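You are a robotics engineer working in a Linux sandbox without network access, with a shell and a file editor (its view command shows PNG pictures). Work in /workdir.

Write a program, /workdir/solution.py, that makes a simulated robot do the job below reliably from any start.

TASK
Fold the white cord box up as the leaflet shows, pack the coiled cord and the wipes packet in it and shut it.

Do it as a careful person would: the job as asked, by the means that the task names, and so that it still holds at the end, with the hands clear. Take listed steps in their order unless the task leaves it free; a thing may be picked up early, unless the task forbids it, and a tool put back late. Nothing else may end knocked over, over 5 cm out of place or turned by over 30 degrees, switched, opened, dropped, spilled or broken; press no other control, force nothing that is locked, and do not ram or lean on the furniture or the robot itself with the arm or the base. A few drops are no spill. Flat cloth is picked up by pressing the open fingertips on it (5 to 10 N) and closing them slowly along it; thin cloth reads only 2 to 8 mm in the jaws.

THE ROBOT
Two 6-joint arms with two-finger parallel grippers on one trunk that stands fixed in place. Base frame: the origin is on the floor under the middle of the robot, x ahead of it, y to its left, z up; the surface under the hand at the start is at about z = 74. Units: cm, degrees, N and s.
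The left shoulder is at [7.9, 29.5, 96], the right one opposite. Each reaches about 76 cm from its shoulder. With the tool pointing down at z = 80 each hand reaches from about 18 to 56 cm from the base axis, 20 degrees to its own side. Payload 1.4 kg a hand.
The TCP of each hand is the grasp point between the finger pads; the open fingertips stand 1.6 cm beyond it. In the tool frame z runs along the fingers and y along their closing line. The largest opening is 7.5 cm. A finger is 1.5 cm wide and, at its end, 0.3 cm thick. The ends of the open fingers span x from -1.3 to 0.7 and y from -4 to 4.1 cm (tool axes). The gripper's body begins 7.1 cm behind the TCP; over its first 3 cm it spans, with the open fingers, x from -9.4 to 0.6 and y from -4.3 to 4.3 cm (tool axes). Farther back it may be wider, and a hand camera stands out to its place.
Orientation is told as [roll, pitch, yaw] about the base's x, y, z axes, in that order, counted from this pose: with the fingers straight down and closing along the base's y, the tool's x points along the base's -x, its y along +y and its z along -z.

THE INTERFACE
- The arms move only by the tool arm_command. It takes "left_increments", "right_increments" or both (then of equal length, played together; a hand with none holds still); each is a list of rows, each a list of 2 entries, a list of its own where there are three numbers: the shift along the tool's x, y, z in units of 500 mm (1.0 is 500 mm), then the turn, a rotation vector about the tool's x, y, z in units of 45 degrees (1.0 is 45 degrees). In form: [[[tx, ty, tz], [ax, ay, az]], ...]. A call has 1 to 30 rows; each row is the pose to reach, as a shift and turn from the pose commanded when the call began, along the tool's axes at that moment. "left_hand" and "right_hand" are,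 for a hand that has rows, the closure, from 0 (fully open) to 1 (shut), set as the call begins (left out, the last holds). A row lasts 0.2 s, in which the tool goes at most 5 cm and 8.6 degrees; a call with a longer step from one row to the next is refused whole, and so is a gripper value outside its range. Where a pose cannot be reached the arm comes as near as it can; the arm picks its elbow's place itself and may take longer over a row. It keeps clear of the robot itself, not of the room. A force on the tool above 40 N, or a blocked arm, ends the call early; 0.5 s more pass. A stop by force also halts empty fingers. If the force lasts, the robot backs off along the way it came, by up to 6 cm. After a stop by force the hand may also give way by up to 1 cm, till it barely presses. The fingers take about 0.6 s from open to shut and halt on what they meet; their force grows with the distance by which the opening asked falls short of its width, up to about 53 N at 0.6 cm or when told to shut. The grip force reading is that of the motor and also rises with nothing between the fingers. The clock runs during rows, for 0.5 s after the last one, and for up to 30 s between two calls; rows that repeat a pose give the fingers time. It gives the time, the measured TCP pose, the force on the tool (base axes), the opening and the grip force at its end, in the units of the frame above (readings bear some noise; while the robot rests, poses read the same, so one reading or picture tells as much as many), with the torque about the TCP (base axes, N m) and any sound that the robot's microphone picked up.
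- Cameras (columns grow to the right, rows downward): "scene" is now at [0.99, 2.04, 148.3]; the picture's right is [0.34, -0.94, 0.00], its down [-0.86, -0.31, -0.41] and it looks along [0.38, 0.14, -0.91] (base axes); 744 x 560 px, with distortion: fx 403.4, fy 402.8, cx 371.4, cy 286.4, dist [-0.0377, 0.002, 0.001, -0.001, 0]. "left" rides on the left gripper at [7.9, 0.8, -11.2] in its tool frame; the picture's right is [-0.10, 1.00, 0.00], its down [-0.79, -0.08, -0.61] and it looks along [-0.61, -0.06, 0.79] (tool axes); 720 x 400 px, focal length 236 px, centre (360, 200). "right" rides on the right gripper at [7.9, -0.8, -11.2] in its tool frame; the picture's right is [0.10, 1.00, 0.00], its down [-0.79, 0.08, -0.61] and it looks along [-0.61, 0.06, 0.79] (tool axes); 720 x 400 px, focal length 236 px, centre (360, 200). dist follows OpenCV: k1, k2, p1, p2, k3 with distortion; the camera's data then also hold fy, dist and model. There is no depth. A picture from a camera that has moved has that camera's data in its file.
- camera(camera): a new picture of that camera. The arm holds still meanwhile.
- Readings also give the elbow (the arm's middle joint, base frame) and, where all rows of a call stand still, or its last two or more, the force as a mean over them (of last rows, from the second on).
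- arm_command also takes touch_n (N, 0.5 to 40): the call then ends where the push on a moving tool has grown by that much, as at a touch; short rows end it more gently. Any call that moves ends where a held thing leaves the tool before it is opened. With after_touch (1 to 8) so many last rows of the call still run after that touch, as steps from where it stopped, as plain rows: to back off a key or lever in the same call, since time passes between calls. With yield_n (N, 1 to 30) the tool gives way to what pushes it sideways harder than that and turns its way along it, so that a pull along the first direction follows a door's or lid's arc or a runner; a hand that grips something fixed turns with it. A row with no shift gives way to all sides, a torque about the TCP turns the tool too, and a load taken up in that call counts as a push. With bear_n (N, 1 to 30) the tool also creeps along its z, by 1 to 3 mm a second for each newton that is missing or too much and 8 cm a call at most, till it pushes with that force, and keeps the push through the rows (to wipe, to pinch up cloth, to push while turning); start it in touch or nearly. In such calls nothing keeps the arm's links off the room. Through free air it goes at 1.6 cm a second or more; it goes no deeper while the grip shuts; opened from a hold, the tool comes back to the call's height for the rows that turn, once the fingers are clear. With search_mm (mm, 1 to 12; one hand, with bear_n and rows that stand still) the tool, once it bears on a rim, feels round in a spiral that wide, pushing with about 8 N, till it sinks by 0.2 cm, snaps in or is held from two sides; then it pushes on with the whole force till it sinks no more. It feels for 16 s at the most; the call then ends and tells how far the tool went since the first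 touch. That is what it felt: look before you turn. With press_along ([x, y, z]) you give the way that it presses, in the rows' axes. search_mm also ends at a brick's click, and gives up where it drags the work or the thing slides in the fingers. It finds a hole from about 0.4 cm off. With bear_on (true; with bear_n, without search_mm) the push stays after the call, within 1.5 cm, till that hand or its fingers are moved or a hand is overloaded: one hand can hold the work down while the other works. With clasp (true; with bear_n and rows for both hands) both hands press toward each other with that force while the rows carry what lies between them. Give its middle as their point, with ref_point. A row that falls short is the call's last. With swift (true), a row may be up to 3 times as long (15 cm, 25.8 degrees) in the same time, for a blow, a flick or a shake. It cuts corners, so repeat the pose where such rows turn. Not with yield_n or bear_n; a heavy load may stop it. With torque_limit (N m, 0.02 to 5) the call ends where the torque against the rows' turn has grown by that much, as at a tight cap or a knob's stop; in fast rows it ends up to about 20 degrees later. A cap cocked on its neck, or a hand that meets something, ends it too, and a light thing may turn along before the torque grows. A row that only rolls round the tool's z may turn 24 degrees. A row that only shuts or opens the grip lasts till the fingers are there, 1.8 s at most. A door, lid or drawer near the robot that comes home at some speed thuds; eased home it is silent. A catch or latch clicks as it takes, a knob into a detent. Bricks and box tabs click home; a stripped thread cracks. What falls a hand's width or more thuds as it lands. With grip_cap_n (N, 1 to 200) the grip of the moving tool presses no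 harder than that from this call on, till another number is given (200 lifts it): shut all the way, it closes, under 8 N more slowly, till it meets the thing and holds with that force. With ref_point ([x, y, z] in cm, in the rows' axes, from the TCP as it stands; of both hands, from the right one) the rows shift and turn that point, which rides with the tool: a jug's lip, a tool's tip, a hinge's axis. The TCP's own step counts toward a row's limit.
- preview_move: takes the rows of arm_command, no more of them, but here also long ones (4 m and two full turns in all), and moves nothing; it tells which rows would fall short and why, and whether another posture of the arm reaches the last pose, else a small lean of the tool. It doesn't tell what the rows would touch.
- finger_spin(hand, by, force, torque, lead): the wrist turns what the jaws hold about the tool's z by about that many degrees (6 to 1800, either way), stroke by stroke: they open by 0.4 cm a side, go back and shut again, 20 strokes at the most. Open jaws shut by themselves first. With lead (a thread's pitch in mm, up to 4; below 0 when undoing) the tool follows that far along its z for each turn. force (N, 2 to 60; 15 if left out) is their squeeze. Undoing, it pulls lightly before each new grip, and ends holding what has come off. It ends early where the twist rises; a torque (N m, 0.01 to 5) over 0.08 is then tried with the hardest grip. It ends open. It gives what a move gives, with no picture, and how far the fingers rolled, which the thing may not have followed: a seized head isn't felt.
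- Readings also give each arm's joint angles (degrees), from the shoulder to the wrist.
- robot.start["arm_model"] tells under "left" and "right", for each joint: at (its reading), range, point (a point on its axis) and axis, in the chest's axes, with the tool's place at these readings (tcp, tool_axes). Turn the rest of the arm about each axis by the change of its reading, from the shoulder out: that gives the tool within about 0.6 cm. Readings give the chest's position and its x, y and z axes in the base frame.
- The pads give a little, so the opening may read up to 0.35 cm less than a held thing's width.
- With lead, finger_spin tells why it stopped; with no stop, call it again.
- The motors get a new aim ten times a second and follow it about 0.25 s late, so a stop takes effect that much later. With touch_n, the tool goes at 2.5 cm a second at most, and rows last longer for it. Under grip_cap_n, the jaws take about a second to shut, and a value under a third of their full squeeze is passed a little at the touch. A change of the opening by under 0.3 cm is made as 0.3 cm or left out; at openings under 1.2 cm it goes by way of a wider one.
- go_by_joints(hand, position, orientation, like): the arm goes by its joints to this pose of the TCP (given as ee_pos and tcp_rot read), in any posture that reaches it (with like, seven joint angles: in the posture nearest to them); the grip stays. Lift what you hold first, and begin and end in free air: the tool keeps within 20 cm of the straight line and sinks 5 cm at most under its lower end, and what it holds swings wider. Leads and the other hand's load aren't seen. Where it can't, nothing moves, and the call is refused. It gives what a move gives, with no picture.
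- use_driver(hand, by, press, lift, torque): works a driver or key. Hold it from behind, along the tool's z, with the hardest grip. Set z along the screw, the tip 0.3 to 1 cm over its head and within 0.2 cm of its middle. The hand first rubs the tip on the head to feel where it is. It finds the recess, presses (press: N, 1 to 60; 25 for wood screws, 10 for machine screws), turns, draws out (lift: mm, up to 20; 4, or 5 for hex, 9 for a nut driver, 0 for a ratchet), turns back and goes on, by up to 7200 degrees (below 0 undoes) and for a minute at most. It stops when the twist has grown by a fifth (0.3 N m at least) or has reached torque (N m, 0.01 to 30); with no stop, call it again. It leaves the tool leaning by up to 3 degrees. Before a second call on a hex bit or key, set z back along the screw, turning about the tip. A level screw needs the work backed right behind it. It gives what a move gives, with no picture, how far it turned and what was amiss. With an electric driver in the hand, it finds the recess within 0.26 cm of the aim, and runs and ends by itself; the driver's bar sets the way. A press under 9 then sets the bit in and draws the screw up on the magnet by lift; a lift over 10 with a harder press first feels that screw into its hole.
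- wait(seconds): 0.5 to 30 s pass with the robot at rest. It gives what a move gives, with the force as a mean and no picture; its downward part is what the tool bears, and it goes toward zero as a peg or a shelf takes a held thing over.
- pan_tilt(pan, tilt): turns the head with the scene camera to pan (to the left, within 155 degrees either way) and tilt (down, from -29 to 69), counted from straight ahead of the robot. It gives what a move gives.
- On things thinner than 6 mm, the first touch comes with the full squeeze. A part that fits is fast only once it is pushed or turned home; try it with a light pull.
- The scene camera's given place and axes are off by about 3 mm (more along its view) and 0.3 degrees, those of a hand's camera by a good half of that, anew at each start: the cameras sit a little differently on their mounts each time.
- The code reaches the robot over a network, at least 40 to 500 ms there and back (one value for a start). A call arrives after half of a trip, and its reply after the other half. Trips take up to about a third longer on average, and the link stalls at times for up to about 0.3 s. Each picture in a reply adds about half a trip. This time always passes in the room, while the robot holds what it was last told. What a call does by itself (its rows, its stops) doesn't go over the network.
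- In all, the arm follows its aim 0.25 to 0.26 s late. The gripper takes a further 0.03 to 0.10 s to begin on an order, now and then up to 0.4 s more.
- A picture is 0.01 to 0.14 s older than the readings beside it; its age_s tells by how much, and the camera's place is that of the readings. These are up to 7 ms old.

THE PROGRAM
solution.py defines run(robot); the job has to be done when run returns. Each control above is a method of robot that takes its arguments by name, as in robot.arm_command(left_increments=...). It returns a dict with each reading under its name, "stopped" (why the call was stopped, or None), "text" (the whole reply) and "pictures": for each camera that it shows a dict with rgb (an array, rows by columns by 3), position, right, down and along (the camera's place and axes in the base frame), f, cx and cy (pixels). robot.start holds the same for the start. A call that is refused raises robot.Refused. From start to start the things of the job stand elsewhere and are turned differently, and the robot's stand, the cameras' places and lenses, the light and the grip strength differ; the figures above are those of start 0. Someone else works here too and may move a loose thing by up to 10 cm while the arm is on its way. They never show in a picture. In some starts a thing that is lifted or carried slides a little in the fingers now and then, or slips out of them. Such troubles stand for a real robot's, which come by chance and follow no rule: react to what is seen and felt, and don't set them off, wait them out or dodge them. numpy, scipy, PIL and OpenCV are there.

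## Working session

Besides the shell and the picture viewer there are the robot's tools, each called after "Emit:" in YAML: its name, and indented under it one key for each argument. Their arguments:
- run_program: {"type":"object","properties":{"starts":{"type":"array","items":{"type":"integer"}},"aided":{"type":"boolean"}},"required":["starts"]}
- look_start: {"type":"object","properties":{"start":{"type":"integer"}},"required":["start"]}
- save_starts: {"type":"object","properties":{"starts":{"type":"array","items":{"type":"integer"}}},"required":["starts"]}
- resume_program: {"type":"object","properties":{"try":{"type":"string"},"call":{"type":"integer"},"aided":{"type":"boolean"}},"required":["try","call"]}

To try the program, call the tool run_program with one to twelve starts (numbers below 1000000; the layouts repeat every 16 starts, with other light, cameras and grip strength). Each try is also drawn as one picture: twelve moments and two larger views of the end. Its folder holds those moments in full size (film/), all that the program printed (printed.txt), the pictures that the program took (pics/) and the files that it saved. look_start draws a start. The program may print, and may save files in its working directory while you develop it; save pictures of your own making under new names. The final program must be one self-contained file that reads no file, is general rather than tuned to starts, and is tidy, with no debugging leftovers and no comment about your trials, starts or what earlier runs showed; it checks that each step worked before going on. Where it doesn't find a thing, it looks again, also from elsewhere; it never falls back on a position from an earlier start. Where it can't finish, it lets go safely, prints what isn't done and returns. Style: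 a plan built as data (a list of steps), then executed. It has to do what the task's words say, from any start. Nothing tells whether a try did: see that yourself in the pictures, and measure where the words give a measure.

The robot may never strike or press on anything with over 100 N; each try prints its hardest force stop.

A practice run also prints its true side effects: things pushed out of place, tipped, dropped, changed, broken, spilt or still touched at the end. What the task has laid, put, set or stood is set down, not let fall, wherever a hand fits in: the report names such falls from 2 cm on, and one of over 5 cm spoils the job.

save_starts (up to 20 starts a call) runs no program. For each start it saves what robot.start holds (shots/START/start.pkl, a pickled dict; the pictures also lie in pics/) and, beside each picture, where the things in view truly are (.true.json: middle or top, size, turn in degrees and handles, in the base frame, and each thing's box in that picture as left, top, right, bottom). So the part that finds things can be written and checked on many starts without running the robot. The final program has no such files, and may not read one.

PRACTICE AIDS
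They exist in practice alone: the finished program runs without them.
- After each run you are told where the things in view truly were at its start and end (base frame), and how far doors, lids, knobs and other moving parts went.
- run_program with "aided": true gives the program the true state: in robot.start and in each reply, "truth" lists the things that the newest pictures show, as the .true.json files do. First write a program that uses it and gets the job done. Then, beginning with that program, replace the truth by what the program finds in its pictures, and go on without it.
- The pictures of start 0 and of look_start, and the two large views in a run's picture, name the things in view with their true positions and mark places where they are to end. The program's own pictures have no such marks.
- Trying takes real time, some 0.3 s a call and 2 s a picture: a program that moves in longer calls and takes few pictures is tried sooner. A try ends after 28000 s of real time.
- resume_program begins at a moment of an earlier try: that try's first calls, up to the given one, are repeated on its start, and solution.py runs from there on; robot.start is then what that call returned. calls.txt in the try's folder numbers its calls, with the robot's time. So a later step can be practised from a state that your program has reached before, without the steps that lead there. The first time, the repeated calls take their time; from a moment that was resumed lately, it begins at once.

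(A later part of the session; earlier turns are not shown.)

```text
truly, at the end (base frame, cm): white cord box middle [28.9, -1.9, 74.1], turned -56.0 degrees; coiled cord middle [47.0, 40.8, 74.8], turned -107.0 degrees; white cord box inside top [29.0, -1.8, 74.3], turned -56.0 degrees; wipes packet middle [52.5, -22.5, 74.8], turned 180.0 degrees; orange patch cord middle [29.3, -41.0, 74.2]; orange plug middle [42.9, -38.6, 74.5], turned -90.0 degrees; blue patch cord middle [28.9, -50.4, 74.2]; orange plug middle [42.9, -43.4, 74.5], turned -90.0 degrees; blue plug middle [42.5, -48.0, 74.5], turned -90.0 degrees; white cord box right front ear middle [27.5, -15.7, 74.1], turned to -0.0 degrees (shut 90.0, open 0.0); white cord box left lid wing middle [37.7, 15.6, 74.1], turned to 0.0 degrees (shut 90.0, open 0.0); blue plug middle [42.5, -52.8, 74.5], turned -90.0 degrees; white cord box left back ear middle [30.1, 11.8, 74.1], turned to 0.0 degrees (shut 90.0, open 0.0); white cord box right side middle [34.8, -10.8, 74.1], turned to -0.0 degrees (shut 90.0, open 0.0); teal plug middle [42.9, -57.4, 74.5], turned -90.0 degrees; light source middle [56.8, -51.0, 78.6], turned -90.0 degrees
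truly, parts that move: white cord box right front ear turns from 90 (shut) to 0 (open) degrees: -0 at the start, -0 to -0 on the way, -0 at the end; white cord box left lid wing turns from 90 (shut) to 0 (open) degrees: 0 at the start, 0 to 0 on the way, 0 at the end; white cord box right side turns from 90 (shut) to 0 (open) degrees: -0 at the start, -0 to -0 on the way, -0 at the end; white cord box left back ear turns from 90 (shut) to 0 (open) degrees: 0 at the start, 0 to 0 on the way, 0 at the end; white cord box front wall turns from 90 (shut) to 0 (open) degrees: -0 at the start, -0 to -0 on the way, -0 at the end; white cord box wall top turns from 90 (shut) to 0 (open) degrees: -0 at the start, -0 to -0 on the way, -0 at the end; white cord box right back ear turns from 90 (shut) to 0 (open) degrees: 0 at the start, 0 to 0 on the way, 0 at the end; white cord box lid turns from 90 (shut) to 0 (open) degrees: -0 at the start, -0 to -0 on the way, -0 at the end
Could not gauge the left hand in steep poses: a move was cut short: left hand out of reach, approached as far as the arm can: row 2 (row 2: the arm would meet the robot's body; short by 0.6 cm and 0.0 degrees).
  at call 111  | 28.9 -1.9 74.1 y33.6 t0
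Could not gauge the left hand in steep poses: a move was cut short: left hand out of reach, approached as far as the arm can: row 2 (row 2: the arm would meet the robot's body; short by 0.5 cm and 0.0 degrees).
  at call 125  | 28.9 -1.9 74.1 y33.6 t0
Could not gauge the left hand in steep poses: a move was cut short: left hand out of reach, approached as far as the arm can: row 1 (row 1: the arm would meet the robot's body; short by 0.6 cm and 1.0 degrees).
  at call 138  | 28.9 -1.9 74.1 y33.6 t0
Could not gauge the left hand in steep poses: a move was cut short: left hand out of reach, approached as far as the arm can: row 2 (row 2: the arm would meet the robot's body; short by 0.5 cm and 0.0 degrees).
  at call 149  | 28.9 -1.9 74.1 y33.6 t0
calls 149  | 28.9 -1.9 74.1 y33.6 t0 C(47.0 40.8 74.8 y-107 t0) W(52.5 -22.5 74.8 y180 t0) None

start 3: the program ran to its end; ended at 1131 s after 642 calls; force stops 0; side effects: none; picture: runs/066_start3/film.png
truly, at the start (base frame, cm): white cord box middle [38.4, 0.4, 74.1], turned -83.0 degrees; coiled cord middle [37.5, 36.1, 74.8], turned -126.0 degrees; white cord box inside top [38.6, 0.5, 74.3], turned -83.0 degrees; wipes packet middle [40.2, -20.8, 74.8], turned -157.0 degrees; white cord box right front ear middle [31.0, -11.4, 74.1], turned to -0.0 degrees (shut 90.0, open 0.0); white cord box left side middle [37.0, 11.1, 74.1], turned to -0.0 degrees (shut 90.0, open 0.0); white cord box right side middle [39.8, -10.2, 74.1], turned to -0.0 degrees (shut 90.0, open 0.0); white cord box left front ear middle [28.3, 10.0, 74.1], turned to -0.0 degrees (shut 90.0, open 0.0); white cord box front wall middle [29.9, -0.7, 74.1], turned to -0.0 degrees (shut 90.0, open 0.0); white cord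 box wall top middle [27.2, -1.0, 74.1], turned to -0.0 degrees (shut 90.0, open 0.0); white cord box left back ear middle [45.5, 12.2, 74.1], turned to 0.0 degrees (shut 90.0, open 0.0); white cord box inner wall middle [24.6, -1.4, 74.1], turned to 0.0 degrees (shut 90.0, open 0.0); white cord box right back ear middle [48.3, -9.1, 74.1], turned to 0.0 degrees (shut 90.0, open 0.0); white cord box left lid wing middle [54.0, 12.2, 74.1], turned to 0.0 degrees (shut 90.0, open 0.0); white cord box back wall middle [47.0, 1.6, 74.1], turned to -0.0 degrees (shut 90.0, open 0.0); orange patch cord middle [34.3, -36.0, 74.2]
truly, at the end (base frame, cm): coiled cord middle [35.4, 3.1, 75.1], turned 157.0 degrees; white cord box inside top [32.1, 3.4, 74.3], turned -1.0 degrees; orange patch cord middle [34.3, -36.0, 74.2]; blue patch cord middle [33.9, -45.4, 74.2]; orange plug middle [47.9, -33.6, 74.5], turned -90.0 degrees; orange plug middle [47.9, -38.4, 74.5], turned -90.0 degrees; blue plug middle [47.5, -43.0, 74.5], turned -90.0 degrees; blue plug middle [47.5, -47.8, 74.5], turned -90.0 degrees; white cord box back wall middle [32.1, 9.6, 76.5], turned to 87.6 degrees (shut 90.0, open 0.0); white cord box left back ear middle [26.4, 9.2, 76.5], turned to 90.5 degrees (shut 90.0, open 0.0); teal plug middle [47.9, -52.4, 74.5], turned -90.0 degrees; white cord box lid middle [32.1, 3.9, 78.5], turned to 95.6 degrees (shut 90.0, open 0.0); white cord box wall top middle [32.0, -2.7, 78.9], turned to 83.8 degrees (shut 90.0, open 0.0); white cord box front wall middle [32.0, -3.0, 76.5], turned to 89.4 degrees (shut 90.0, open 0.0); white cord box left lid wing middle [24.1, 3.8, 76.8], turned to 88.7 degrees (shut 90.0, open 0.0); light source middle [61.8, -46.0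, 78.6], turned -90.0 degrees
truly, parts that move: white cord box right front ear turns from 90 (shut) to 0 (open) degrees: -0 at the start, -18.6 to 154.7 on the way, 89.6 at the end; white cord box left side turns from 90 (shut) to 0 (open) degrees: -0 at the start, -0.2 to 140.3 on the way, 89.9 at the end; white cord box right side turns from 90 (shut) to 0 (open) degrees: -0 at the start, -0 to 142.8 on the way, 89.9 at the end; white cord box left front ear turns from 90 (shut) to 0 (open) degrees: -0 at the start, -12.2 to 160.6 on the way, 89.6 at the end; white cord box front wall turns from 90 (shut) to 0 (open) degrees: -0 at the start, -0 to 92.2 on the way, 89.4 at the end; white cord box wall top turns from 90 (shut) to 0 (open) degrees: -0 at the start, -0 to 98.6 on the way, 83.8 at the end; white cord box left back ear turns from 90 (shut) to 0 (open) degrees: 0 at the start, -12.2 to 163.9 on the way, 90.5 at the end; white cord box inner wall turns from 90 (shut) to 0 (open) degrees: 0 at the start, 0 to 99.5 on the way, 95.2 at the end
Could not pack the wipes: the box is not to be seen.
  at call 551 Lb91 F89 T83 B41 Lw90 Rw89 P52 | 32.6 3.3 74.1 y90.0 t0
The box is folded, packed and shut.
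calls 642 F89 T84 B88 D96 Lw89 C(35.4 3.1 75.1 y157 t0) W(27.4 3.1 75.1 y-89 t0) [(366, 'click, click')]

start 5: the program ran to its end; ended at 885 s after 491 calls; force stops 0; side effects: none; picture: runs/066_start5/film.png
truly, at the start (base frame, cm): white cord box middle [32.9, 7.2, 74.1], turned -84.0 degrees; coiled cord middle [30.1, 31.1, 74.8], turned 142.0 degrees; white cord box inside top [33.0, 7.2, 74.3], turned -84.0 degrees; wipes packet middle [37.2, -19.1, 74.8], turned -38.0 degrees; white cord box right front ear middle [25.2, -4.5, 74.1], turned to -0.0 degrees (shut 90.0, open 0.0); white cord box left side middle [31.7, 17.9, 74.1], turned to -0.0 degrees (shut 90.0, open 0.0); white cord box right side middle [34.0, -3.5, 74.1], turned to -0.0 degrees (shut 90.0, open 0.0); white cord box left back ear middle [40.2, 18.8, 74.1], turned to 0.0 degrees (shut 90.0, open 0.0); white cord box front wall middle [24.3, 6.2, 74.1], turned to -0.0 degrees (shut 90.0, open 0.0); white cord box left front ear middle [22.9, 16.9, 74.1], turned to -0.0 degrees (shut 90.0, open 0.0); white cord box wall top middle [21.6, 6.0, 74.1], turned to -0.0 degrees (shut 90.0, open 0.0); white cord box inner wall middle [19.0, 5.7, 74.1], turned to 0.0 degrees (shut 90.0, open 0.0); white cord box right back ear middle [42.5, -2.6, 74.1], turned to 0.0 degrees (shut 90.0, open 0.0); white cord box left lid wing middle [48.7, 18.6, 74.1], turned to 0.0 degrees (shut 90.0, open 0.0); white cord box back wall middle [41.4, 8.1, 74.1], turned to -0.0 degrees (shut 90.0, open 0.0); white cord box lid middle [49.5, 8.9, 74.1], turned to -0.0 degrees (shut 90.0, open 0.0)
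truly, at the end (base frame, cm): white cord box middle [31.2, -1.2, 74.2], turned -1.0 degrees; coiled cord middle [46.8, 39.3, 74.8], turned 76.0 degrees; white cord box inside top [31.2, -1.0, 74.3], turned -1.0 degrees; wipes packet middle [51.3, -14.4, 74.8], turned 0.0 degrees; blue patch cord middle [28.9, -40.4, 74.2]; orange patch cord middle [29.3, -31.0, 74.2]; white cord box lid flap middle [31.7, 23.2, 74.2], turned to 0.3 degrees (shut 90.0, open 0.0); blue plug middle [42.5, -38.0, 74.5], turned -90.0 degrees; orange plug middle [42.9, -33.4, 74.5], turned -90.0 degrees; blue plug middle [42.5, -42.8, 74.5], turned -90.0 degrees; orange plug middle [42.9, -28.6, 74.5], turned -90.0 degrees; teal plug middle [42.9, -47.4, 74.5], turned -90.0 degrees; white cord box lid middle [31.5, 15.5, 74.2], turned to -0.0 degrees (shut 90.0, open 0.0); white cord box left lid wing middle [21.9, 16.0, 74.2], turned to 1.0 degrees (shut 90.0, open 0.0); white cord box right lid wing middle [41.2, 15.6, 74.2], turned to 1.0 degrees (shut 90.0, open 0.0); white cord box wall top middle [31.0, -10.4, 78.1], turned to 55.7 degrees (shut 90.0, open 0.0)
truly, parts that move: white cord box right front ear turns from 90 (shut) to 0 (open) degrees: -0 at the start, -9.4 to 157.4 on the way, 88.4 at the end; white cord box left side turns from 90 (shut) to 0 (open) degrees: -0 at the start, -0.2 to 141.7 on the way, 86.3 at the end; white cord box right side turns from 90 (shut) to 0 (open) degrees: -0 at the start, -0 to 139 on the way, 86.5 at the end; white cord box left back ear turns from 90 (shut) to 0 (open) degrees: 0 at the start, -15 to 161.9 on the way, 89.5 at the end; white cord box front wall turns from 90 (shut) to 0 (open) degrees: -0 at the start, -0 to 92 on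 the way, 50 at the end; white cord box left front ear turns from 90 (shut) to 0 (open) degrees: -0 at the start, -15 to 163.8 on the way, 88.9 at the end; white cord box wall top turns from 90 (shut) to 0 (open) degrees: -0 at the start, -0 to 97.8 on the way, 55.7 at the end; white cord box inner wall turns from 90 (shut) to 0 (open) degrees: 0 at the start, 0 to 110.7 on the way, 62.1 at the end
Could not gauge the left hand in steep poses: the wipes no longer lie there.
  at call 73  | 32.9 7.2 74.1 y6.2 t0
Could not click the tabs home: the tabs have not clicked.
  at call 418 F90 T70 I106 | 31.2 -1.5 74.1 y89.1 t0
Could not click the tabs home: the tabs have not clicked.
  at call 456 F89 T72 I102 | 31.2 -1.5 74.2 y89.1 t0
Could not click the tabs home: the tabs have not clicked.
  at call 491 F50 T56 I62 | 31.2 -1.2 74.2 y88.2 t0
calls 491 F50 T56 I62 | 31.2 -1.2 74.2 y88.2 t0 C(46.8 39.3 74.8 y76 t0) W(51.3 -14.4 74.8 y0 t0) None

start 8: the program ran to its end; ended at 1195 s after 607 calls; force stops 0; side effects: none; picture: runs/066_start8/film.png
truly, at the start (base frame, cm): white cord box middle [31.4, 11.6, 74.1], turned -97.0 degrees; coiled cord middle [28.1, 36.0, 74.8], turned 48.0 degrees; white cord box inside top [31.5, 11.6, 74.3], turned -97.0 degrees; wipes packet middle [30.9, -12.9, 74.8], turned -6.0 degrees; white cord box right side middle [30.0, 0.9, 74.1], turned to -0.0 degrees (shut 90.0, open 0.0); white cord box right front ear middle [21.3, 2.0, 74.1], turned to -0.0 degrees (shut 90.0, open 0.0); white cord box right back ear middle [38.5, -0.1, 74.1], turned to 0.0 degrees (shut 90.0, open 0.0); white cord box front wall middle [22.8, 12.7, 74.1], turned to -0.0 degrees (shut 90.0, open 0.0); white cord box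 wall top middle [20.1, 13.0, 74.1], turned to -0.0 degrees (shut 90.0, open 0.0); white cord box back wall middle [39.9, 10.6, 74.1], turned to -0.0 degrees (shut 90.0, open 0.0); white cord box right lid wing middle [47.0, -0.1, 74.1], turned to 0.0 degrees (shut 90.0, open 0.0); white cord box inner wall middle [17.5, 13.4, 74.1], turned to 0.0 degrees (shut 90.0, open 0.0); white cord box left side middle [32.7, 22.3, 74.1], turned to -0.0 degrees (shut 90.0, open 0.0); white cord box left front ear middle [23.9, 23.4, 74.1], turned to -0.0 degrees (shut 90.0, open 0.0); white cord box left back ear middle [41.2, 21.2, 74.1], turned to 0.0 degrees (shut 90.0, open 0.0); white cord box lid middle [48.0, 9.5, 74.1], turned to -0.0 degrees (shut 90.0, open 0.0)
truly, at the end (base frame, cm): coiled cord middle [36.3, 2.4, 75.1], turned -13.0 degrees; white cord box inside top [33.0, 2.1, 74.3], turned -1.0 degrees; wipes packet middle [28.3, 1.7, 75.1], turned 89.0 degrees; blue patch cord middle [28.9, -40.4, 74.2]; orange patch cord middle [29.3, -31.0, 74.2]; blue plug middle [42.5, -38.0, 74.5], turned -90.0 degrees; orange plug middle [42.9, -33.4, 74.5], turned -90.0 degrees; blue plug middle [42.5, -42.8, 74.5], turned -90.0 degrees; orange plug middle [42.9, -28.6, 74.5], turned -90.0 degrees; teal plug middle [42.9, -47.4, 74.5], turned -90.0 degrees; light source middle [56.8, -41.0, 78.6], turned -90.0 degrees; white cord box back wall middle [33.1, 8.2, 76.5], turned to 87.5 degrees (shut 90.0, open 0.0); white cord box left back ear middle [27.3, 8.0, 76.5], turned to 89.5 degrees (shut 90.0, open 0.0); green plug middle [42.5, -61.6, 74.5], turned -90.0 degrees; white cord box lid middle [33.0, 2.6, 78.5], turned to 95.8 degrees (shut 90.0, open 0.0);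 white cord box wall top middle [32.8, -4.1, 78.9], turned to 82.6 degrees (shut 90.0, open 0.0)
truly, parts that move: white cord box right side turns from 90 (shut) to 0 (open) degrees: -0 at the start, -0 to 138.4 on the way, 89.8 at the end; white cord box right front ear turns from 90 (shut) to 0 (open) degrees: -0 at the start, -8 to 160.7 on the way, 89.8 at the end; white cord box right back ear turns from 90 (shut) to 0 (open) degrees: 0 at the start, -8 to 161.9 on the way, 89.5 at the end; white cord box front wall turns from 90 (shut) to 0 (open) degrees: -0 at the start, -0 to 92.7 on the way, 89.4 at the end; white cord box wall top turns from 90 (shut) to 0 (open) degrees: -0 at the start, -0 to 97.7 on the way, 82.6 at the end; white cord box back wall turns from 90 (shut) to 0 (open) degrees: -0 at the start, -10.2 to 90.5 on the way, 87.5 at the end; white cord box right lid wing turns from 90 (shut) to 0 (open) degrees: 0 at the start, -0.5 to 146 on the way, 87.8 at the end; white cord box inner wall turns from 90 (shut) to 0 (open) degrees: 0 at the start, 0 to 100.8 on the way, 96.5 at the end
Could not fold the lid's right wing: the hand does not hold the wipes.
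  at call 423 Lf90 F89 T82 | 38.0 -7.4 74.1 y90.0 t0
The box is folded, packed and shut.
calls 607 Rb90 T83 B88 D96 C(36.3 2.4 75.1 y-13 t0) W(28.3 1.7 75.1 y89 t0) [(361, 'click, click')]

start 10: the program ran to its end; ended at 1281 s after 707 calls; force stops 0; side effects: cord box lid is still touched; cord box flap is still touched; picture: runs/066_start10/film.png
truly, at the start (base frame, cm): white cord box middle [36.4, -3.4, 74.1], turned -107.0 degrees; coiled cord middle [42.6, 20.0, 74.8], turned -80.0 degrees; white cord box inside top [36.6, -3.4, 74.3], turned -107.0 degrees; wipes packet middle [38.6, -26.6, 74.8], turned -45.0 degrees; white cord box left front ear middle [31.0, 9.4, 74.1], turned to -0.0 degrees (shut 90.0, open 0.0); white cord box right side middle [33.3, -13.7, 74.1], turned to -0.0 degrees (shut 90.0, open 0.0); white cord box left side middle [39.5, 6.9, 74.1], turned to -0.0 degrees (shut 90.0, open 0.0); white cord box right back ear middle [41.6, -16.1, 74.1], turned to 0.0 degrees (shut 90.0, open 0.0); white cord box front wall middle [28.1, -0.9, 74.1], turned to -0.0 degrees (shut 90.0, open 0.0); white cord box wall top middle [25.6, -0.2, 74.1], turned to -0.0 degrees (shut 90.0, open 0.0); white cord box inner wall middle [23.0, 0.6, 74.1], turned to 0.0 degrees (shut 90.0, open 0.0); white cord box right front ear middle [24.9, -11.2, 74.1], turned to -0.0 degrees (shut 90.0, open 0.0); white cord box left back ear middle [47.7, 4.5, 74.1], turned to 0.0 degrees (shut 90.0, open 0.0); white cord box right lid wing middle [50.0, -17.5, 74.1], turned to 0.0 degrees (shut 90.0, open 0.0); white cord box back wall middle [44.7, -5.8, 74.1], turned to -0.0 degrees (shut 90.0, open 0.0); white cord box lid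 middle [52.4, -8.1, 74.1], turned to -0.0 degrees (shut 90.0, open 0.0)
truly, at the end (base frame, cm): white cord box middle [31.0, 31.6, 82.9], turned 0.0 degrees; coiled cord middle [34.2, 30.3, 82.3], turned 174.0 degrees; white cord box inside top [31.0, 31.5, 83.1], turned 0.0 degrees; wipes packet middle [26.2, 30.0, 81.6], turned 88.0 degrees; white cord box lid middle [31.2, 35.8, 98.9], turned to 14.1 degrees (shut 90.0, open 0.0); white cord box lid flap middle [31.2, 34.5, 105.2], turned to 77.4 degrees (shut 90.0, open 0.0); white cord box left lid wing middle [23.2, 34.2, 99.4], turned to 90.9 degrees (shut 90.0, open 0.0); white cord box back wall middle [31.1, 34.6, 91.0], turned to 2.4 degrees (shut 90.0, open 0.0); white cord box right lid wing middle [39.5, 34.1, 99.2], turned to 76.0 degrees (shut 90.0, open 0.0); white cord box left back ear middle [25.3, 31.5, 89.4], turned to 88.4 degrees (shut 90.0, open 0.0); white cord box right back ear middle [36.9, 31.5, 89.3], turned to 87.5 degrees (shut 90.0, open 0.0); white cord box left side middle [22.5, 29.4, 83.8], turned to 88.8 degrees (shut 90.0, open 0.0); white cord box right side middle [39.4, 29.3, 83.7], turned to 88.8 degrees (shut 90.0, open 0.0); white cord box inner wall middle [30.9, 27.2, 78.6], turned to 97.4 degrees (shut 90.0, open 0.0); white cord box wall top middle [30.9, 25.0, 79.1], turned to 81.7 degrees (shut 90.0, open 0.0); white cord box front wall middle [30.9, 27.1, 77.9], turned to 89.4 degrees (shut 90.0, open 0.0)
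truly, parts that move: white cord box left front ear turns from 90 (shut) to 0 (open) degrees: -0 at the start, -10.9 to 164 on the way, 89.6 at the end; white cord box right side turns from 90 (shut) to 0 (open) degrees: -0 at the start, -0 to 138.6 on the way, 88.8 at the end; white cord box left side turns from 90 (shut) to 0 (open) degrees: -0 at the start, -0.2 to 139.7 on the way, 88.8 at the end; white cord box right back ear turns from 90 (shut) to 0 (open) degrees: 0 at the start, -8.5 to 164.9 on the way, 87.5 at the end; white cord box front wall turns from 90 (shut) to 0 (open) degrees: -0 at the start, -0 to 92.3 on the way, 89.4 at the end; white cord box wall top turns from 90 (shut) to 0 (open) degrees: -0 at the start, -0 to 98.2 on the way, 81.7 at the end; white cord box inner wall turns from 90 (shut) to 0 (open) degrees: 0 at the start, 0 to 109.7 on the way, 97.4 at the end; white cord box right front ear turns from 90 (shut) to 0 (open) degrees: -0 at the start, -8.5 to 157.6 on the way, 89.6 at the end
Could not pack the cord: the box is not to be seen.
  at call 532 Lb88 Rb90 B36 Lw91 Rw81 P53 | 33.3 3.0 74.1 y89.1 t0
Could not pack the cord: the box is not to be seen.
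  at call 564 Lb88 B35 Lw91 Rw80 P53 | 33.4 3.2 74.1 y89.1 t0
Could not shut the lid: the box is not to be seen.
  at call 697 Ls89 Rs89 Lb88 Rb88 F89 T82 I97 B2 D15 Lw91 Rw76 P78 | 31.2 31.9 83.1 y89.7 t69
Could not shut the lid: the box is not to be seen.
  at call 707 Ls89 Rs89 Lb88 Rb88 F89 T82 I97 B2 D14 Lw91 Rw76 P77 | 31.0 31.6 82.9 y89.5 t69
calls 707 Ls89 Rs89 Lb88 Rb88 F89 T82 I97 B2 D14 Lw91 Rw76 P77 | 31.0 31.6 82.9 y89.5 t69 C(34.3 30.3 82.4 y174 t69) W(26.2 30.0 81.6 y89 t69) [(379, 'click, click')]

start 11: the program ran to its end; ended at 1555 s after 741 calls; force stops 0; side effects: none; picture: runs/066_start11/film.png
truly, at the start (base frame, cm): white cord box middle [29.5, -6.8, 74.1], turned -79.0 degrees; coiled cord middle [46.8, 16.6, 74.8], turned 171.0 degrees; white cord box inside top [29.6, -6.8, 74.3], turned -79.0 degrees; wipes packet middle [26.5, -30.4, 74.8], turned 140.0 degrees; white cord box right side middle [31.6, -17.3, 74.1], turned to -0.0 degrees (shut 90.0, open 0.0); white cord box right front ear middle [22.9, -19.1, 74.1], turned to -0.0 degrees (shut 90.0, open 0.0); white cord box right back ear middle [40.0, -15.6, 74.1], turned to 0.0 degrees (shut 90.0, open 0.0); white cord box front wall middle [21.0, -8.5, 74.1], turned to -0.0 degrees (shut 90.0, open 0.0); white cord box wall top middle [18.4, -9.0, 74.1], turned to -0.0 degrees (shut 90.0, open 0.0); orange patch cord middle [29.3, -46.0, 74.2]; white cord box inner wall middle [15.8, -9.6, 74.1], turned to -0.0 degrees (shut 90.0, open 0.0); white cord box back wall middle [37.9, -5.1, 74.1], turned to -0.0 degrees (shut 90.0, open 0.0); white cord box right lid wing middle [48.1, -12.9, 74.1], turned to 0.0 degrees (shut 90.0, open 0.0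); orange plug middle [42.9, -43.6, 74.5], turned -90.0 degrees; orange plug middle [42.9, -48.4, 74.5], turned -90.0 degrees; white cord box lid middle [45.9, -3.5, 74.1], turned to -0.0 degrees (shut 90.0, open 0.0)
truly, at the end (base frame, cm): white cord box middle [33.6, 2.1, 74.1], turned -2.0 degrees; coiled cord middle [37.3, 2.2, 75.1], turned -17.0 degrees; orange patch cord middle [29.3, -46.0, 74.2]; orange plug middle [42.9, -43.6, 74.5], turned -90.0 degrees; orange plug middle [42.9, -48.4, 74.5], turned -90.0 degrees; blue patch cord middle [28.9, -55.4, 74.2]; blue plug middle [42.5, -53.0, 74.5], turned -90.0 degrees; white cord box back wall middle [33.7, 8.5, 76.5], turned to 86.3 degrees (shut 90.0, open 0.0); white cord box left back ear middle [27.9, 8.2, 76.5], turned to 89.3 degrees (shut 90.0, open 0.0); blue plug middle [42.5, -57.8, 74.5], turned -90.0 degrees; white cord box lid middle [33.6, 3.0, 80.0], turned to 82.6 degrees (shut 90.0, open 0.0); white cord box wall top middle [33.4, -3.9, 78.9], turned to 81.8 degrees (shut 90.0, open 0.0); teal plug middle [42.9, -62.4, 74.5], turned -90.0 degrees; white cord box left lid wing middle [25.5, 2.6, 78.3], turned to 87.3 degrees (shut 90.0, open 0.0); white cord box lid flap middle [33.4, -2.9, 79.2], turned to 92.7 degrees (shut 90.0, open 0.0); light source middle [56.8, -56.0, 78.6], turned -90.0 degrees
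truly, parts that move: white cord box right side turns from 90 (shut) to 0 (open) degrees: -0 at the start, -0 to 139.6 on the way, 88.7 at the end; white cord box right front ear turns from 90 (shut) to 0 (open) degrees: -0 at the start, -10.5 to 153.5 on the way, 89.6 at the end; white cord box right back ear turns from 90 (shut) to 0 (open) degrees: 0 at the start, -10.5 to 163.2 on the way, 88.3 at the end; white cord box front wall turns from 90 (shut) to 0 (open) degrees: -0 at the start, -0 to 92.7 on the way, 89.4 at the end; white cord box wall top turns from 90 (shut) to 0 (open) degrees: -0 at the start, -0 to 98.4 on the way, 81.8 at the end; white cord box inner wall turns from 90 (shut) to 0 (open) degrees: -0 at the start, -0 to 111.1 on the way, 97.2 at the end; white cord box back wall turns from 90 (shut) to 0 (open) degrees: -0 at the start, -10.4 to 90.6 on the way, 86.3 at the end; white cord box right lid wing turns from 90 (shut) to 0 (open) degrees: 0 at the start, 0 to 144.2 on the way, 86 at the end
Could not shut the lid: the lid stands open.
  at call 629 Lb89 B51 D48 Lw90 P58 | 33.5 2.4 74.1 y89.1 t0
Could not shut the lid: the lid stands open.
  at call 696 T82 B86 D83 Lw87 P93 | 33.5 2.3 74.1 y88.2 t0
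Could not shut the lid: the lid stands open.
  at call 720 T82 B86 D82 Lw87 P93 | 33.5 2.2 74.1 y88.2 t0
Could not shut the lid: the lid stands open.
  at call 741 T82 B86 D83 Lw87 P93 | 33.6 2.1 74.1 y89.1 t0
calls 741 T82 B86 D83 Lw87 P93 | 33.6 2.1 74.1 y89.1 t0 C(37.3 2.2 75.1 y-17 t0) W(29.0 2.1 75.1 y-92 t0) [(412, 'click, click')]

start 12: the program ran to its end; ended at 1192 s after 674 calls; force stops 0; side effects: none; picture: runs/066_start12/film.png
truly, at the start (base frame, cm): white cord box middle [33.0, 5.1, 74.1], turned -98.0 degrees; coiled cord middle [42.6, 23.3, 74.8], turned 98.0 degrees; white cord box inside top [33.1, 5.1, 74.3], turned -98.0 degrees; wipes packet middle [34.7, -21.9, 74.8], turned 41.0 degrees; blue patch cord middle [33.9, -45.4, 74.2]; white cord box left side middle [34.5, 15.8, 74.1], turned to 0.0 degrees (shut 90.0, open 0.0); white cord box left front ear middle [25.7, 17.0, 74.1], turned to -0.0 degrees (shut 90.0, open 0.0); white cord box left back ear middle [43.0, 14.5, 74.1], turned to 0.0 degrees (shut 90.0, open 0.0); blue plug middle [47.5, -47.8, 74.5], turned -90.0 degrees; teal plug middle [47.9, -52.4, 74.5], turned -90.0 degrees; orange patch cord middle [34.3, -36.0, 74.2]; blue plug middle [47.5, -43.0, 74.5], turned -90.0 degrees; white cord box front wall middle [24.4, 6.3, 74.1], turned to -0.0 degrees (shut 90.0, open 0.0); orange plug middle [47.9, -38.4, 74.5], turned -90.0 degrees; white cord box wall top middle [21.8, 6.7, 74.1], turned to -0.0 degrees (shut 90.0, open 0.0); white cord box back wall middle [41.5, 3.9, 74.1], turned to -0.0 degrees (shut 90.0, open 0.0)
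truly, at the end (base frame, cm): white cord box middle [33.4, 2.2, 74.1], turned 0.0 degrees; coiled cord middle [37.2, 2.9, 75.1], turned -13.0 degrees; wipes packet middle [28.8, 2.0, 75.1], turned 91.0 degrees; orange patch cord middle [34.3, -36.0, 74.2]; blue patch cord middle [33.9, -45.4, 74.2]; orange plug middle [47.9, -33.6, 74.5], turned -90.0 degrees; orange plug middle [47.9, -38.4, 74.5], turned -90.0 degrees; blue plug middle [47.5, -43.0, 74.5], turned -90.0 degrees; blue plug middle [47.5, -47.8, 74.5], turned -90.0 degrees; teal plug middle [47.9, -52.4, 74.5], turned -90.0 degrees; white cord box back wall middle [33.4, 8.6, 76.5], turned to 86.4 degrees (shut 90.0, open 0.0); white cord box left back ear middle [27.6, 8.1, 76.5], turned to 89.3 degrees (shut 90.0, open 0.0); white cord box lid middle [33.4, 3.1, 79.9], turned to 83.2 degrees (shut 90.0, open 0.0); white cord box wall top middle [33.4, -3.7, 78.9], turned to 82.4 degrees (shut 90.0, open 0.0); white cord box lid flap middle [33.4, -2.8, 79.0], turned to 92.5 degrees (shut 90.0, open 0.0); light source middle [61.8, -46.0, 78.6], turned -90.0 degrees
truly, parts that move: white cord box left side turns from 90 (shut) to 0 (open) degrees: 0 at the start, -0.2 to 141.1 on the way, 88.8 at the end; white cord box left front ear turns from 90 (shut) to 0 (open) degrees: -0 at the start, -13.7 to 163.3 on the way, 89.6 at the end; white cord box left back ear turns from 90 (shut) to 0 (open) degrees: 0 at the start, -13.7 to 163 on the way, 89.3 at the end; white cord box front wall turns from 90 (shut) to 0 (open) degrees: -0 at the start, -0 to 93.2 on the way, 89.4 at the end; white cord box wall top turns from 90 (shut) to 0 (open) degrees: -0 at the start, -0 to 98 on the way, 82.4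 at the end; white cord box back wall turns from 90 (shut) to 0 (open) degrees: -0 at the start, -8.6 to 90.6 on the way, 86.4 at the end; white cord box right side turns from 90 (shut) to 0 (open) degrees: 0 at the start, 0 to 140.8 on the way, 88.8 at the end; white cord box left lid wing turns from 90 (shut) to 0 (open) degrees: 0 at the start, 0 to 150.9 on the way, 88.9 at the end
Could not shut the lid: the lid stands open.
  at call 595 T82 B86 D83 Lw89 P92 | 33.4 2.6 74.1 y90.0 t0
Could not shut the lid: the lid stands open.
  at call 623 T82 B86 D83 Lw89 P92 | 33.4 2.5 74.1 y90.0 t0
Could not shut the lid: the lid stands open.
  at call 648 T82 B86 D83 Lw89 P92 | 33.4 2.3 74.1 y90.0 t0
Could not shut the lid: the lid stands open.
  at call 674 F89 T82 B86 D83 P92 | 33.4 2.2 74.1 y90.0 t0
calls 674 F89 T82 B86 D83 P92 | 33.4 2.2 74.1 y90.0 t0 C(37.2 2.9 75.1 y-13 t0) W(28.8 2.0 75.1 y91 t0) [(364, 'click, click')]

start 13: the program ran to its end; ended at 1136 s after 556 calls; force stops 0; side effects: none; picture: runs/066_start13/film.png
truly, at the start (base frame, cm): white cord box middle [33.7, -0.2, 74.1], turned -86.0 degrees; coiled cord middle [42.0, 29.0, 74.8], turned -109.0 degrees; white cord box inside top [33.8, -0.2, 74.3], turned -86.0 degrees; wipes packet middle [37.1, -25.8, 74.8], turned 27.0 degrees; white cord box right side middle [34.4, -10.9, 74.1], turned to -0.0 degrees (shut 90.0, open 0.0); white cord box right front ear middle [25.5, -11.5, 74.1], turned to -0.0 degrees (shut 90.0, open 0.0); white cord box front wall middle [25.0, -0.8, 74.1], turned to -0.0 degrees (shut 90.0, open 0.0); white cord box right back ear middle [42.9, -10.3, 74.1], turned to 0.0 degrees (shut 90.0, open 0.0); white cord box wall top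 middle [22.4, -0.9, 74.1], turned to -0.0 degrees (shut 90.0, open 0.0); white cord box inner wall middle [19.7, -1.1, 74.1], turned to 0.0 degrees (shut 90.0, open 0.0); white cord box back wall middle [42.3, 0.4, 74.1], turned to -0.0 degrees (shut 90.0, open 0.0); white cord box right lid wing middle [51.3, -8.7, 74.1], turned to 0.0 degrees (shut 90.0, open 0.0); white cord box left side middle [32.9, 10.6, 74.1], turned to -0.0 degrees (shut 90.0, open 0.0); white cord box left front ear middle [24.1, 10.0, 74.1], turned to -0.0 degrees (shut 90.0, open 0.0); white cord box lid middle [50.3, 0.9, 74.1], turned to -0.0 degrees (shut 90.0, open 0.0); white cord box left back ear middle [41.5, 11.1, 74.1], turned to 0.0 degrees (shut 90.0, open 0.0)
truly, at the end (base frame, cm): white cord box middle [32.7, 4.1, 78.1], turned 1.0 degrees; coiled cord middle [48.5, 40.1, 74.8], turned -122.0 degrees; white cord box inside top [32.7, 4.3, 78.1], turned 1.0 degrees; wipes packet middle [52.7, -22.4, 74.8], turned 0.0 degrees; white cord box lid flap middle [32.3, 26.3, 75.7], turned to 53.1 degrees (shut 90.0, open 0.0); orange patch cord middle [29.3, -41.0, 74.2]; orange plug middle [42.9, -38.6, 74.5], turned -90.0 degrees; white cord box left lid wing middle [24.5, 19.6, 75.9], turned to 90.1 degrees (shut 90.0, open 0.0); blue patch cord middle [28.9, -50.4, 74.2]; orange plug middle [42.9, -43.4, 74.5], turned -90.0 degrees; white cord box lid middle [32.4, 19.4, 74.2], turned to 0.0 degrees (shut 90.0, open 0.0); white cord box right lid wing middle [40.5, 19.8, 75.9], turned to 86.8 degrees (shut 90.0, open 0.0); blue plug middle [42.5, -48.0, 74.5], turned -90.0 degrees; blue plug middle [42.5, -52.8, 74.5], turned -90.0 degrees; white cord box left back ear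 middle [26.8, 10.1, 76.2], turned to 90.7 degrees (shut 90.0, open 0.0); white cord box back wall middle [32.6, 11.3, 74.1], turned to 38.9 degrees (shut 90.0, open 0.0)
truly, parts that move: white cord box right side turns from 90 (shut) to 0 (open) degrees: -0 at the start, -0 to 141.8 on the way, 88.8 at the end; white cord box right front ear turns from 90 (shut) to 0 (open) degrees: -0 at the start, -15.7 to 153 on the way, 89.6 at the end; white cord box front wall turns from 90 (shut) to 0 (open) degrees: -0 at the start, -0 to 92.5 on the way, 89.4 at the end; white cord box right back ear turns from 90 (shut) to 0 (open) degrees: 0 at the start, -15.6 to 158.8 on the way, 88.4 at the end; white cord box wall top turns from 90 (shut) to 0 (open) degrees: -0 at the start, -0 to 98.1 on the way, 82.8 at the end; white cord box inner wall turns from 90 (shut) to 0 (open) degrees: 0 at the start, 0 to 100.4 on the way, 96.2 at the end; white cord box back wall turns from 90 (shut) to 0 (open) degrees: -0 at the start, -10.1 to 90.5 on the way, 38.9 at the end; white cord box right lid wing turns from 90 (shut) to 0 (open) degrees: 0 at the start, 0 to 148.2 on the way, 86.8 at the end
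Could not pack the cord: the box is not to be seen.
  at call 526 Lb91 Rb88 B39 Lw90 Rw87 P53 | 32.7 4.1 78.1 y91.2 t39
Could not pack the cord: the box is not to be seen.
  at call 536 Lb91 B39 Lw90 Rw87 P53 | 32.7 4.1 78.1 y91.2 t39
Could not pack the cord: the box is not to be seen.
  at call 546 Lb91 B39 Lw90 Rw87 P53 | 32.7 4.1 78.1 y91.2 t39
Could not pack the cord: the box is not to be seen.
  at call 556 Lb91 B39 Lw90 Rw87 P53 | 32.7 4.1 78.1 y91.2 t39
calls 556 Lb91 B39 Lw90 Rw87 P53 | 32.7 4.1 78.1 y91.2 t39 C(48.5 40.1 74.8 y-122 t0) W(52.7 -22.4 74.8 y0 t0) [(369, 'click, click')]

start 14: the program ran to its end; ended at 865 s after 432 calls; force stops 0; side effects: none; picture: runs/066_start14/film.png
truly, at the start (base frame, cm): white cord box middle [28.1, 5.0, 74.1], turned -97.0 degrees; coiled cord middle [41.5, 25.6, 74.8], turned 137.0 degrees; white cord box inside top [28.2, 5.0, 74.3], turned -97.0 degrees; wipes packet middle [34.0, -15.7, 74.8], turned -133.0 degrees; white cord box right side middle [26.7, -5.7, 74.1], turned to 0.0 degrees (shut 90.0, open 0.0); white cord box right back ear middle [35.2, -6.7, 74.1], turned to 0.0 degrees (shut 90.0, open 0.0); white cord box right front ear middle [17.9, -4.5, 74.1], turned to -0.0 degrees (shut 90.0, open 0.0); white cord box back wall middle [36.6, 3.9, 74.1], turned to -0.0 degrees (shut 90.0, open 0.0); white cord box front wall middle [19.5, 6.1, 74.1], turned to -0.0 degrees (shut 90.0, open 0.0); white cord box wall top middle [16.8, 6.4, 74.1], turned to -0.0 degrees (shut 90.0, open 0.0); white cord box right lid wing middle [43.7, -6.8, 74.1], turned to 0.0 degrees (shut 90.0, open 0.0); white cord box left side middle [29.4, 15.7, 74.1], turned to 0.0 degrees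 (shut 90.0, open 0.0); white cord box inner wall middle [14.2, 6.8, 74.1], turned to -0.0 degrees (shut 90.0, open 0.0); white cord box left back ear middle [37.9, 14.6, 74.1], turned to 0.0 degrees (shut 90.0, open 0.0); white cord box left front ear middle [20.7, 16.8, 74.1], turned to -0.0 degrees (shut 90.0, open 0.0); white cord box lid middle [44.7, 2.9, 74.1], turned to -0.0 degrees (shut 90.0, open 0.0)
truly, at the end (base frame, cm): white cord box middle [31.5, 3.9, 74.2], turned 4.0 degrees; coiled cord middle [46.8, 41.3, 74.8], turned 74.0 degrees; white cord box inside top [31.4, 4.1, 74.3], turned 4.0 degrees; wipes packet middle [52.4, -18.0, 74.8], turned 180.0 degrees; orange patch cord middle [29.3, -36.0, 74.2]; white cord box lid flap middle [29.6, 28.2, 74.2], turned to 1.3 degrees (shut 90.0, open 0.0); blue patch cord middle [28.9, -45.4, 74.2]; orange plug middle [42.9, -33.6, 74.5], turned -90.0 degrees; orange plug middle [42.9, -38.4, 74.5], turned -90.0 degrees; blue plug middle [42.5, -43.0, 74.5], turned -90.0 degrees; white cord box lid middle [30.2, 20.6, 74.2], turned to 0.0 degrees (shut 90.0, open 0.0); white cord box right lid wing middle [39.8, 21.6, 74.2], turned to 0.6 degrees (shut 90.0, open 0.0); blue plug middle [42.5, -47.8, 74.5], turned -90.0 degrees; white cord box left lid wing middle [20.5, 20.1, 74.2], turned to 0.9 degrees (shut 90.0, open 0.0); teal plug middle [42.9, -52.4, 74.5], turned -90.0 degrees; white cord box back wall middle [30.8, 12.5, 74.1], turned to -0.0 degrees (shut 90.0, open 0.0)
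truly, parts that move: white cord box right side turns from 90 (shut) to 0 (open) degrees: 0 at the start, 0 to 140.8 on the way, 88.3 at the end; white cord box right back ear turns from 90 (shut) to 0 (open) degrees: 0 at the start, -13.2 to 161.3 on the way, 88.6 at the end; white cord box right front ear turns from 90 (shut) to 0 (open) degrees: -0 at the start, -13.2 to 152.1 on the way, 89.6 at the end; white cord box back wall turns from 90 (shut) to 0 (open) degrees: -0 at the start, -10.7 to 12.2 on the way, -0 at the end; white cord box front wall turns from 90 (shut) to 0 (open) degrees: -0 at the start, -0 to 93 on the way, 89.6 at the end; white cord box wall top turns from 90 (shut) to 0 (open) degrees: -0 at the start, -0 to 97.5 on the way, 70.3 at the end; white cord box right lid wing turns from 90 (shut) to 0 (open) degrees: 0 at the start, 0 to 0.9 on the way, 0.6 at the end; white cord box left side turns from 90 (shut) to 0 (open) degrees: 0 at the start, -0.1 to 138.9 on the way, 88.3 at the end
Could not roll the front wall over the ears: a move was cut short: right hand out of reach, approached as far as the arm can: row 1 (row 1: the arm can't take that pose from this posture; short by 0.0 cm and 4.0 degrees).
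  at call 367 T70 | 32.2 0.7 74.2 y87.2 t0
Could not click the tabs home: a move was cut short: right hand out of reach, approached as far as the arm can: row 3 (row 3: the arm would meet the robot's body; short by 0.5 cm and 1.0 degrees).
  at call 393 Lb91 F90 T70 I108 | 32.2 0.7 74.2 y87.3 t0
Could not click the tabs home: the tabs have not clicked.
  at call 428 Lb91 Rb89 T70 | 31.5 3.9 74.2 y94.5 t0
Could not click the tabs home: the box has been moved.
  at call 432 Lb91 Rb89 T70 | 31.5 3.9 74.2 y94.5 t0
calls 432 Lb91 Rb89 T70 | 31.5 3.9 74.2 y94.5 t0 C(46.8 41.3 74.8 y74 t0) W(52.4 -18.0 74.8 y180 t0) None

start 15: the program ran to its end; ended at 1223 s after 700 calls; force stops 1, the hardest at 40 N; side effects: none; picture: runs/066_start15/film.png
truly, at the start (base frame, cm): white cord box middle [33.9, 4.4, 74.1], turned -108.0 degrees; coiled cord middle [43.8, 28.3, 74.8], turned -123.0 degrees; white cord box inside top [34.0, 4.4, 74.3], turned -108.0 degrees; wipes packet middle [33.1, -24.5, 74.8], turned 44.0 degrees; white cord box right side middle [30.5, -5.8, 74.1], turned to 0.0 degrees (shut 90.0, open 0.0); white cord box right back ear middle [38.7, -8.5, 74.1], turned to 0.0 degrees (shut 90.0, open 0.0); white cord box right front ear middle [22.1, -3.1, 74.1], turned to -0.0 degrees (shut 90.0, open 0.0); white cord box back wall middle [42.1, 1.7, 74.1], turned to -0.0 degrees (shut 90.0, open 0.0); white cord box right lid wing middle [47.0, -10.1, 74.1], turned to 0.0 degrees (shut 90.0, open 0.0); white cord box front wall middle [25.7, 7.1, 74.1], turned to -0.0 degrees (shut 90.0, open 0.0); white cord box left front ear middle [28.8, 17.4, 74.1], turned to -0.0 degrees (shut 90.0, open 0.0); white cord box wall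 top middle [23.1, 7.9, 74.1], turned to -0.0 degrees (shut 90.0, open 0.0); white cord box lid middle [49.8, -0.8, 74.1], turned to -0.0 degrees (shut 90.0, open 0.0); white cord box left side middle [37.2, 14.7, 74.1], turned to -0.0 degrees (shut 90.0, open 0.0); white cord box inner wall middle [20.6, 8.7, 74.1], turned to -0.0 degrees (shut 90.0, open 0.0); white cord box left back ear middle [45.3, 12.0, 74.1], turned to 0.0 degrees (shut 90.0, open 0.0)
truly, at the end (base frame, cm): white cord box middle [32.4, 2.9, 74.1], turned -3.0 degrees; coiled cord middle [36.2, 3.4, 75.1], turned 158.0 degrees; white cord box inside top [32.4, 3.0, 74.3], turned -3.0 degrees; wipes packet middle [27.5, 2.5, 75.1], turned 89.0 degrees; orange patch cord middle [34.3, -41.0, 74.2]; white cord box lid flap middle [32.6, 8.3, 89.9], turned to 56.6 degrees (shut 90.0, open 0.0); white cord box lid middle [32.8, 11.0, 83.5], turned to 48.7 degrees (shut 90.0, open 0.0); blue patch cord middle [33.9, -50.4, 74.2]; white cord box left lid wing middle [24.7, 9.7, 83.5], turned to 89.7 degrees (shut 90.0, open 0.0); orange plug middle [47.9, -38.6, 74.5], turned -90.0 degrees; orange plug middle [47.9, -43.4, 74.5], turned -90.0 degrees; white cord box right lid wing middle [40.8, 8.9, 83.5], turned to 85.1 degrees (shut 90.0, open 0.0); blue plug middle [47.5, -48.0, 74.5], turned -90.0 degrees; white cord box back wall middle [32.8, 10.6, 76.0], turned to 51.4 degrees (shut 90.0, open 0.0); white cord box left back ear middle [26.9, 9.1, 76.5], turned to 88.9 degrees (shut 90.0, open 0.0); blue plug middle [47.5, -52.8, 74.5], turned -90.0 degrees
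truly, parts that move: white cord box right side turns from 90 (shut) to 0 (open) degrees: 0 at the start, 0 to 138.2 on the way, 88.8 at the end; white cord box right back ear turns from 90 (shut) to 0 (open) degrees: 0 at the start, -7.8 to 156 on the way, 86.9 at the end; white cord box right front ear turns from 90 (shut) to 0 (open) degrees: -0 at the start, -7.8 to 157.7 on the way, 89.6 at the end; white cord box back wall turns from 90 (shut) to 0 (open) degrees: -0 at the start, -12.9 to 90.6 on the way, 51.4 at the end; white cord box right lid wing turns from 90 (shut) to 0 (open) degrees: 0 at the start, 0 to 142.7 on the way, 85.1 at the end; white cord box front wall turns from 90 (shut) to 0 (open) degrees: -0 at the start, -0.1 to 92.5 on the way, 89.4 at the end; white cord box left front ear turns from 90 (shut) to 0 (open) degrees: -0 at the start, -4.2 to 163.7 on the way, 89.6 at the end; white cord box wall top turns from 90 (shut) to 0 (open) degrees: -0 at the start, -0 to 97.5 on the way, 81.7 at the end
Could not fold the lid's left wing: the left lid wing is not between the fingers.
  at call 467 Ls89 Lf90 Rf90 F89 T81 I98 D6 Rw85 | 37.4 -6.0 74.1 y89.9 t0
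Could not fold the lid's left wing: a move was cut short: stopped in row 3 (left hand): the force on the tool passed its limit at 40 N (the readings are from after the stop); the commanded pose is now the measured one.
Could not let go: the left arm cannot reach [26. 17. 89.].
Could not let go: the left arm cannot reach [26. 17. 89.].
Could not let go: the left arm cannot reach [26. 17. 89.].
Could not let go: the left arm cannot reach [26. 17. 89.].
  at call 479 Ls89 Rs89 Lf90 Rf90 Lb91 Rb87 F89 T81 I98 B47 | 37.4 -6.0 74.1 y90.0 t0
Could not pack the cord: the box is not to be seen.
  at call 565 Lb91 Rb86 B35 D4 Lw90 Rw82 P49 | 32.8 3.0 74.1 y90.0 t0
Could not shut the lid: the lid stands open.
  at call 700 Lb89 B51 D49 Lw90 Rw85 P57 | 32.4 2.9 74.1 y87.2 t0
calls 700 Lb89 B51 D49 Lw90 Rw85 P57 | 32.4 2.9 74.1 y87.2 t0 C(36.2 3.4 75.1 y158 t0) W(27.5 2.5 75.1 y89 t0) [(385, 'click, click')]
```

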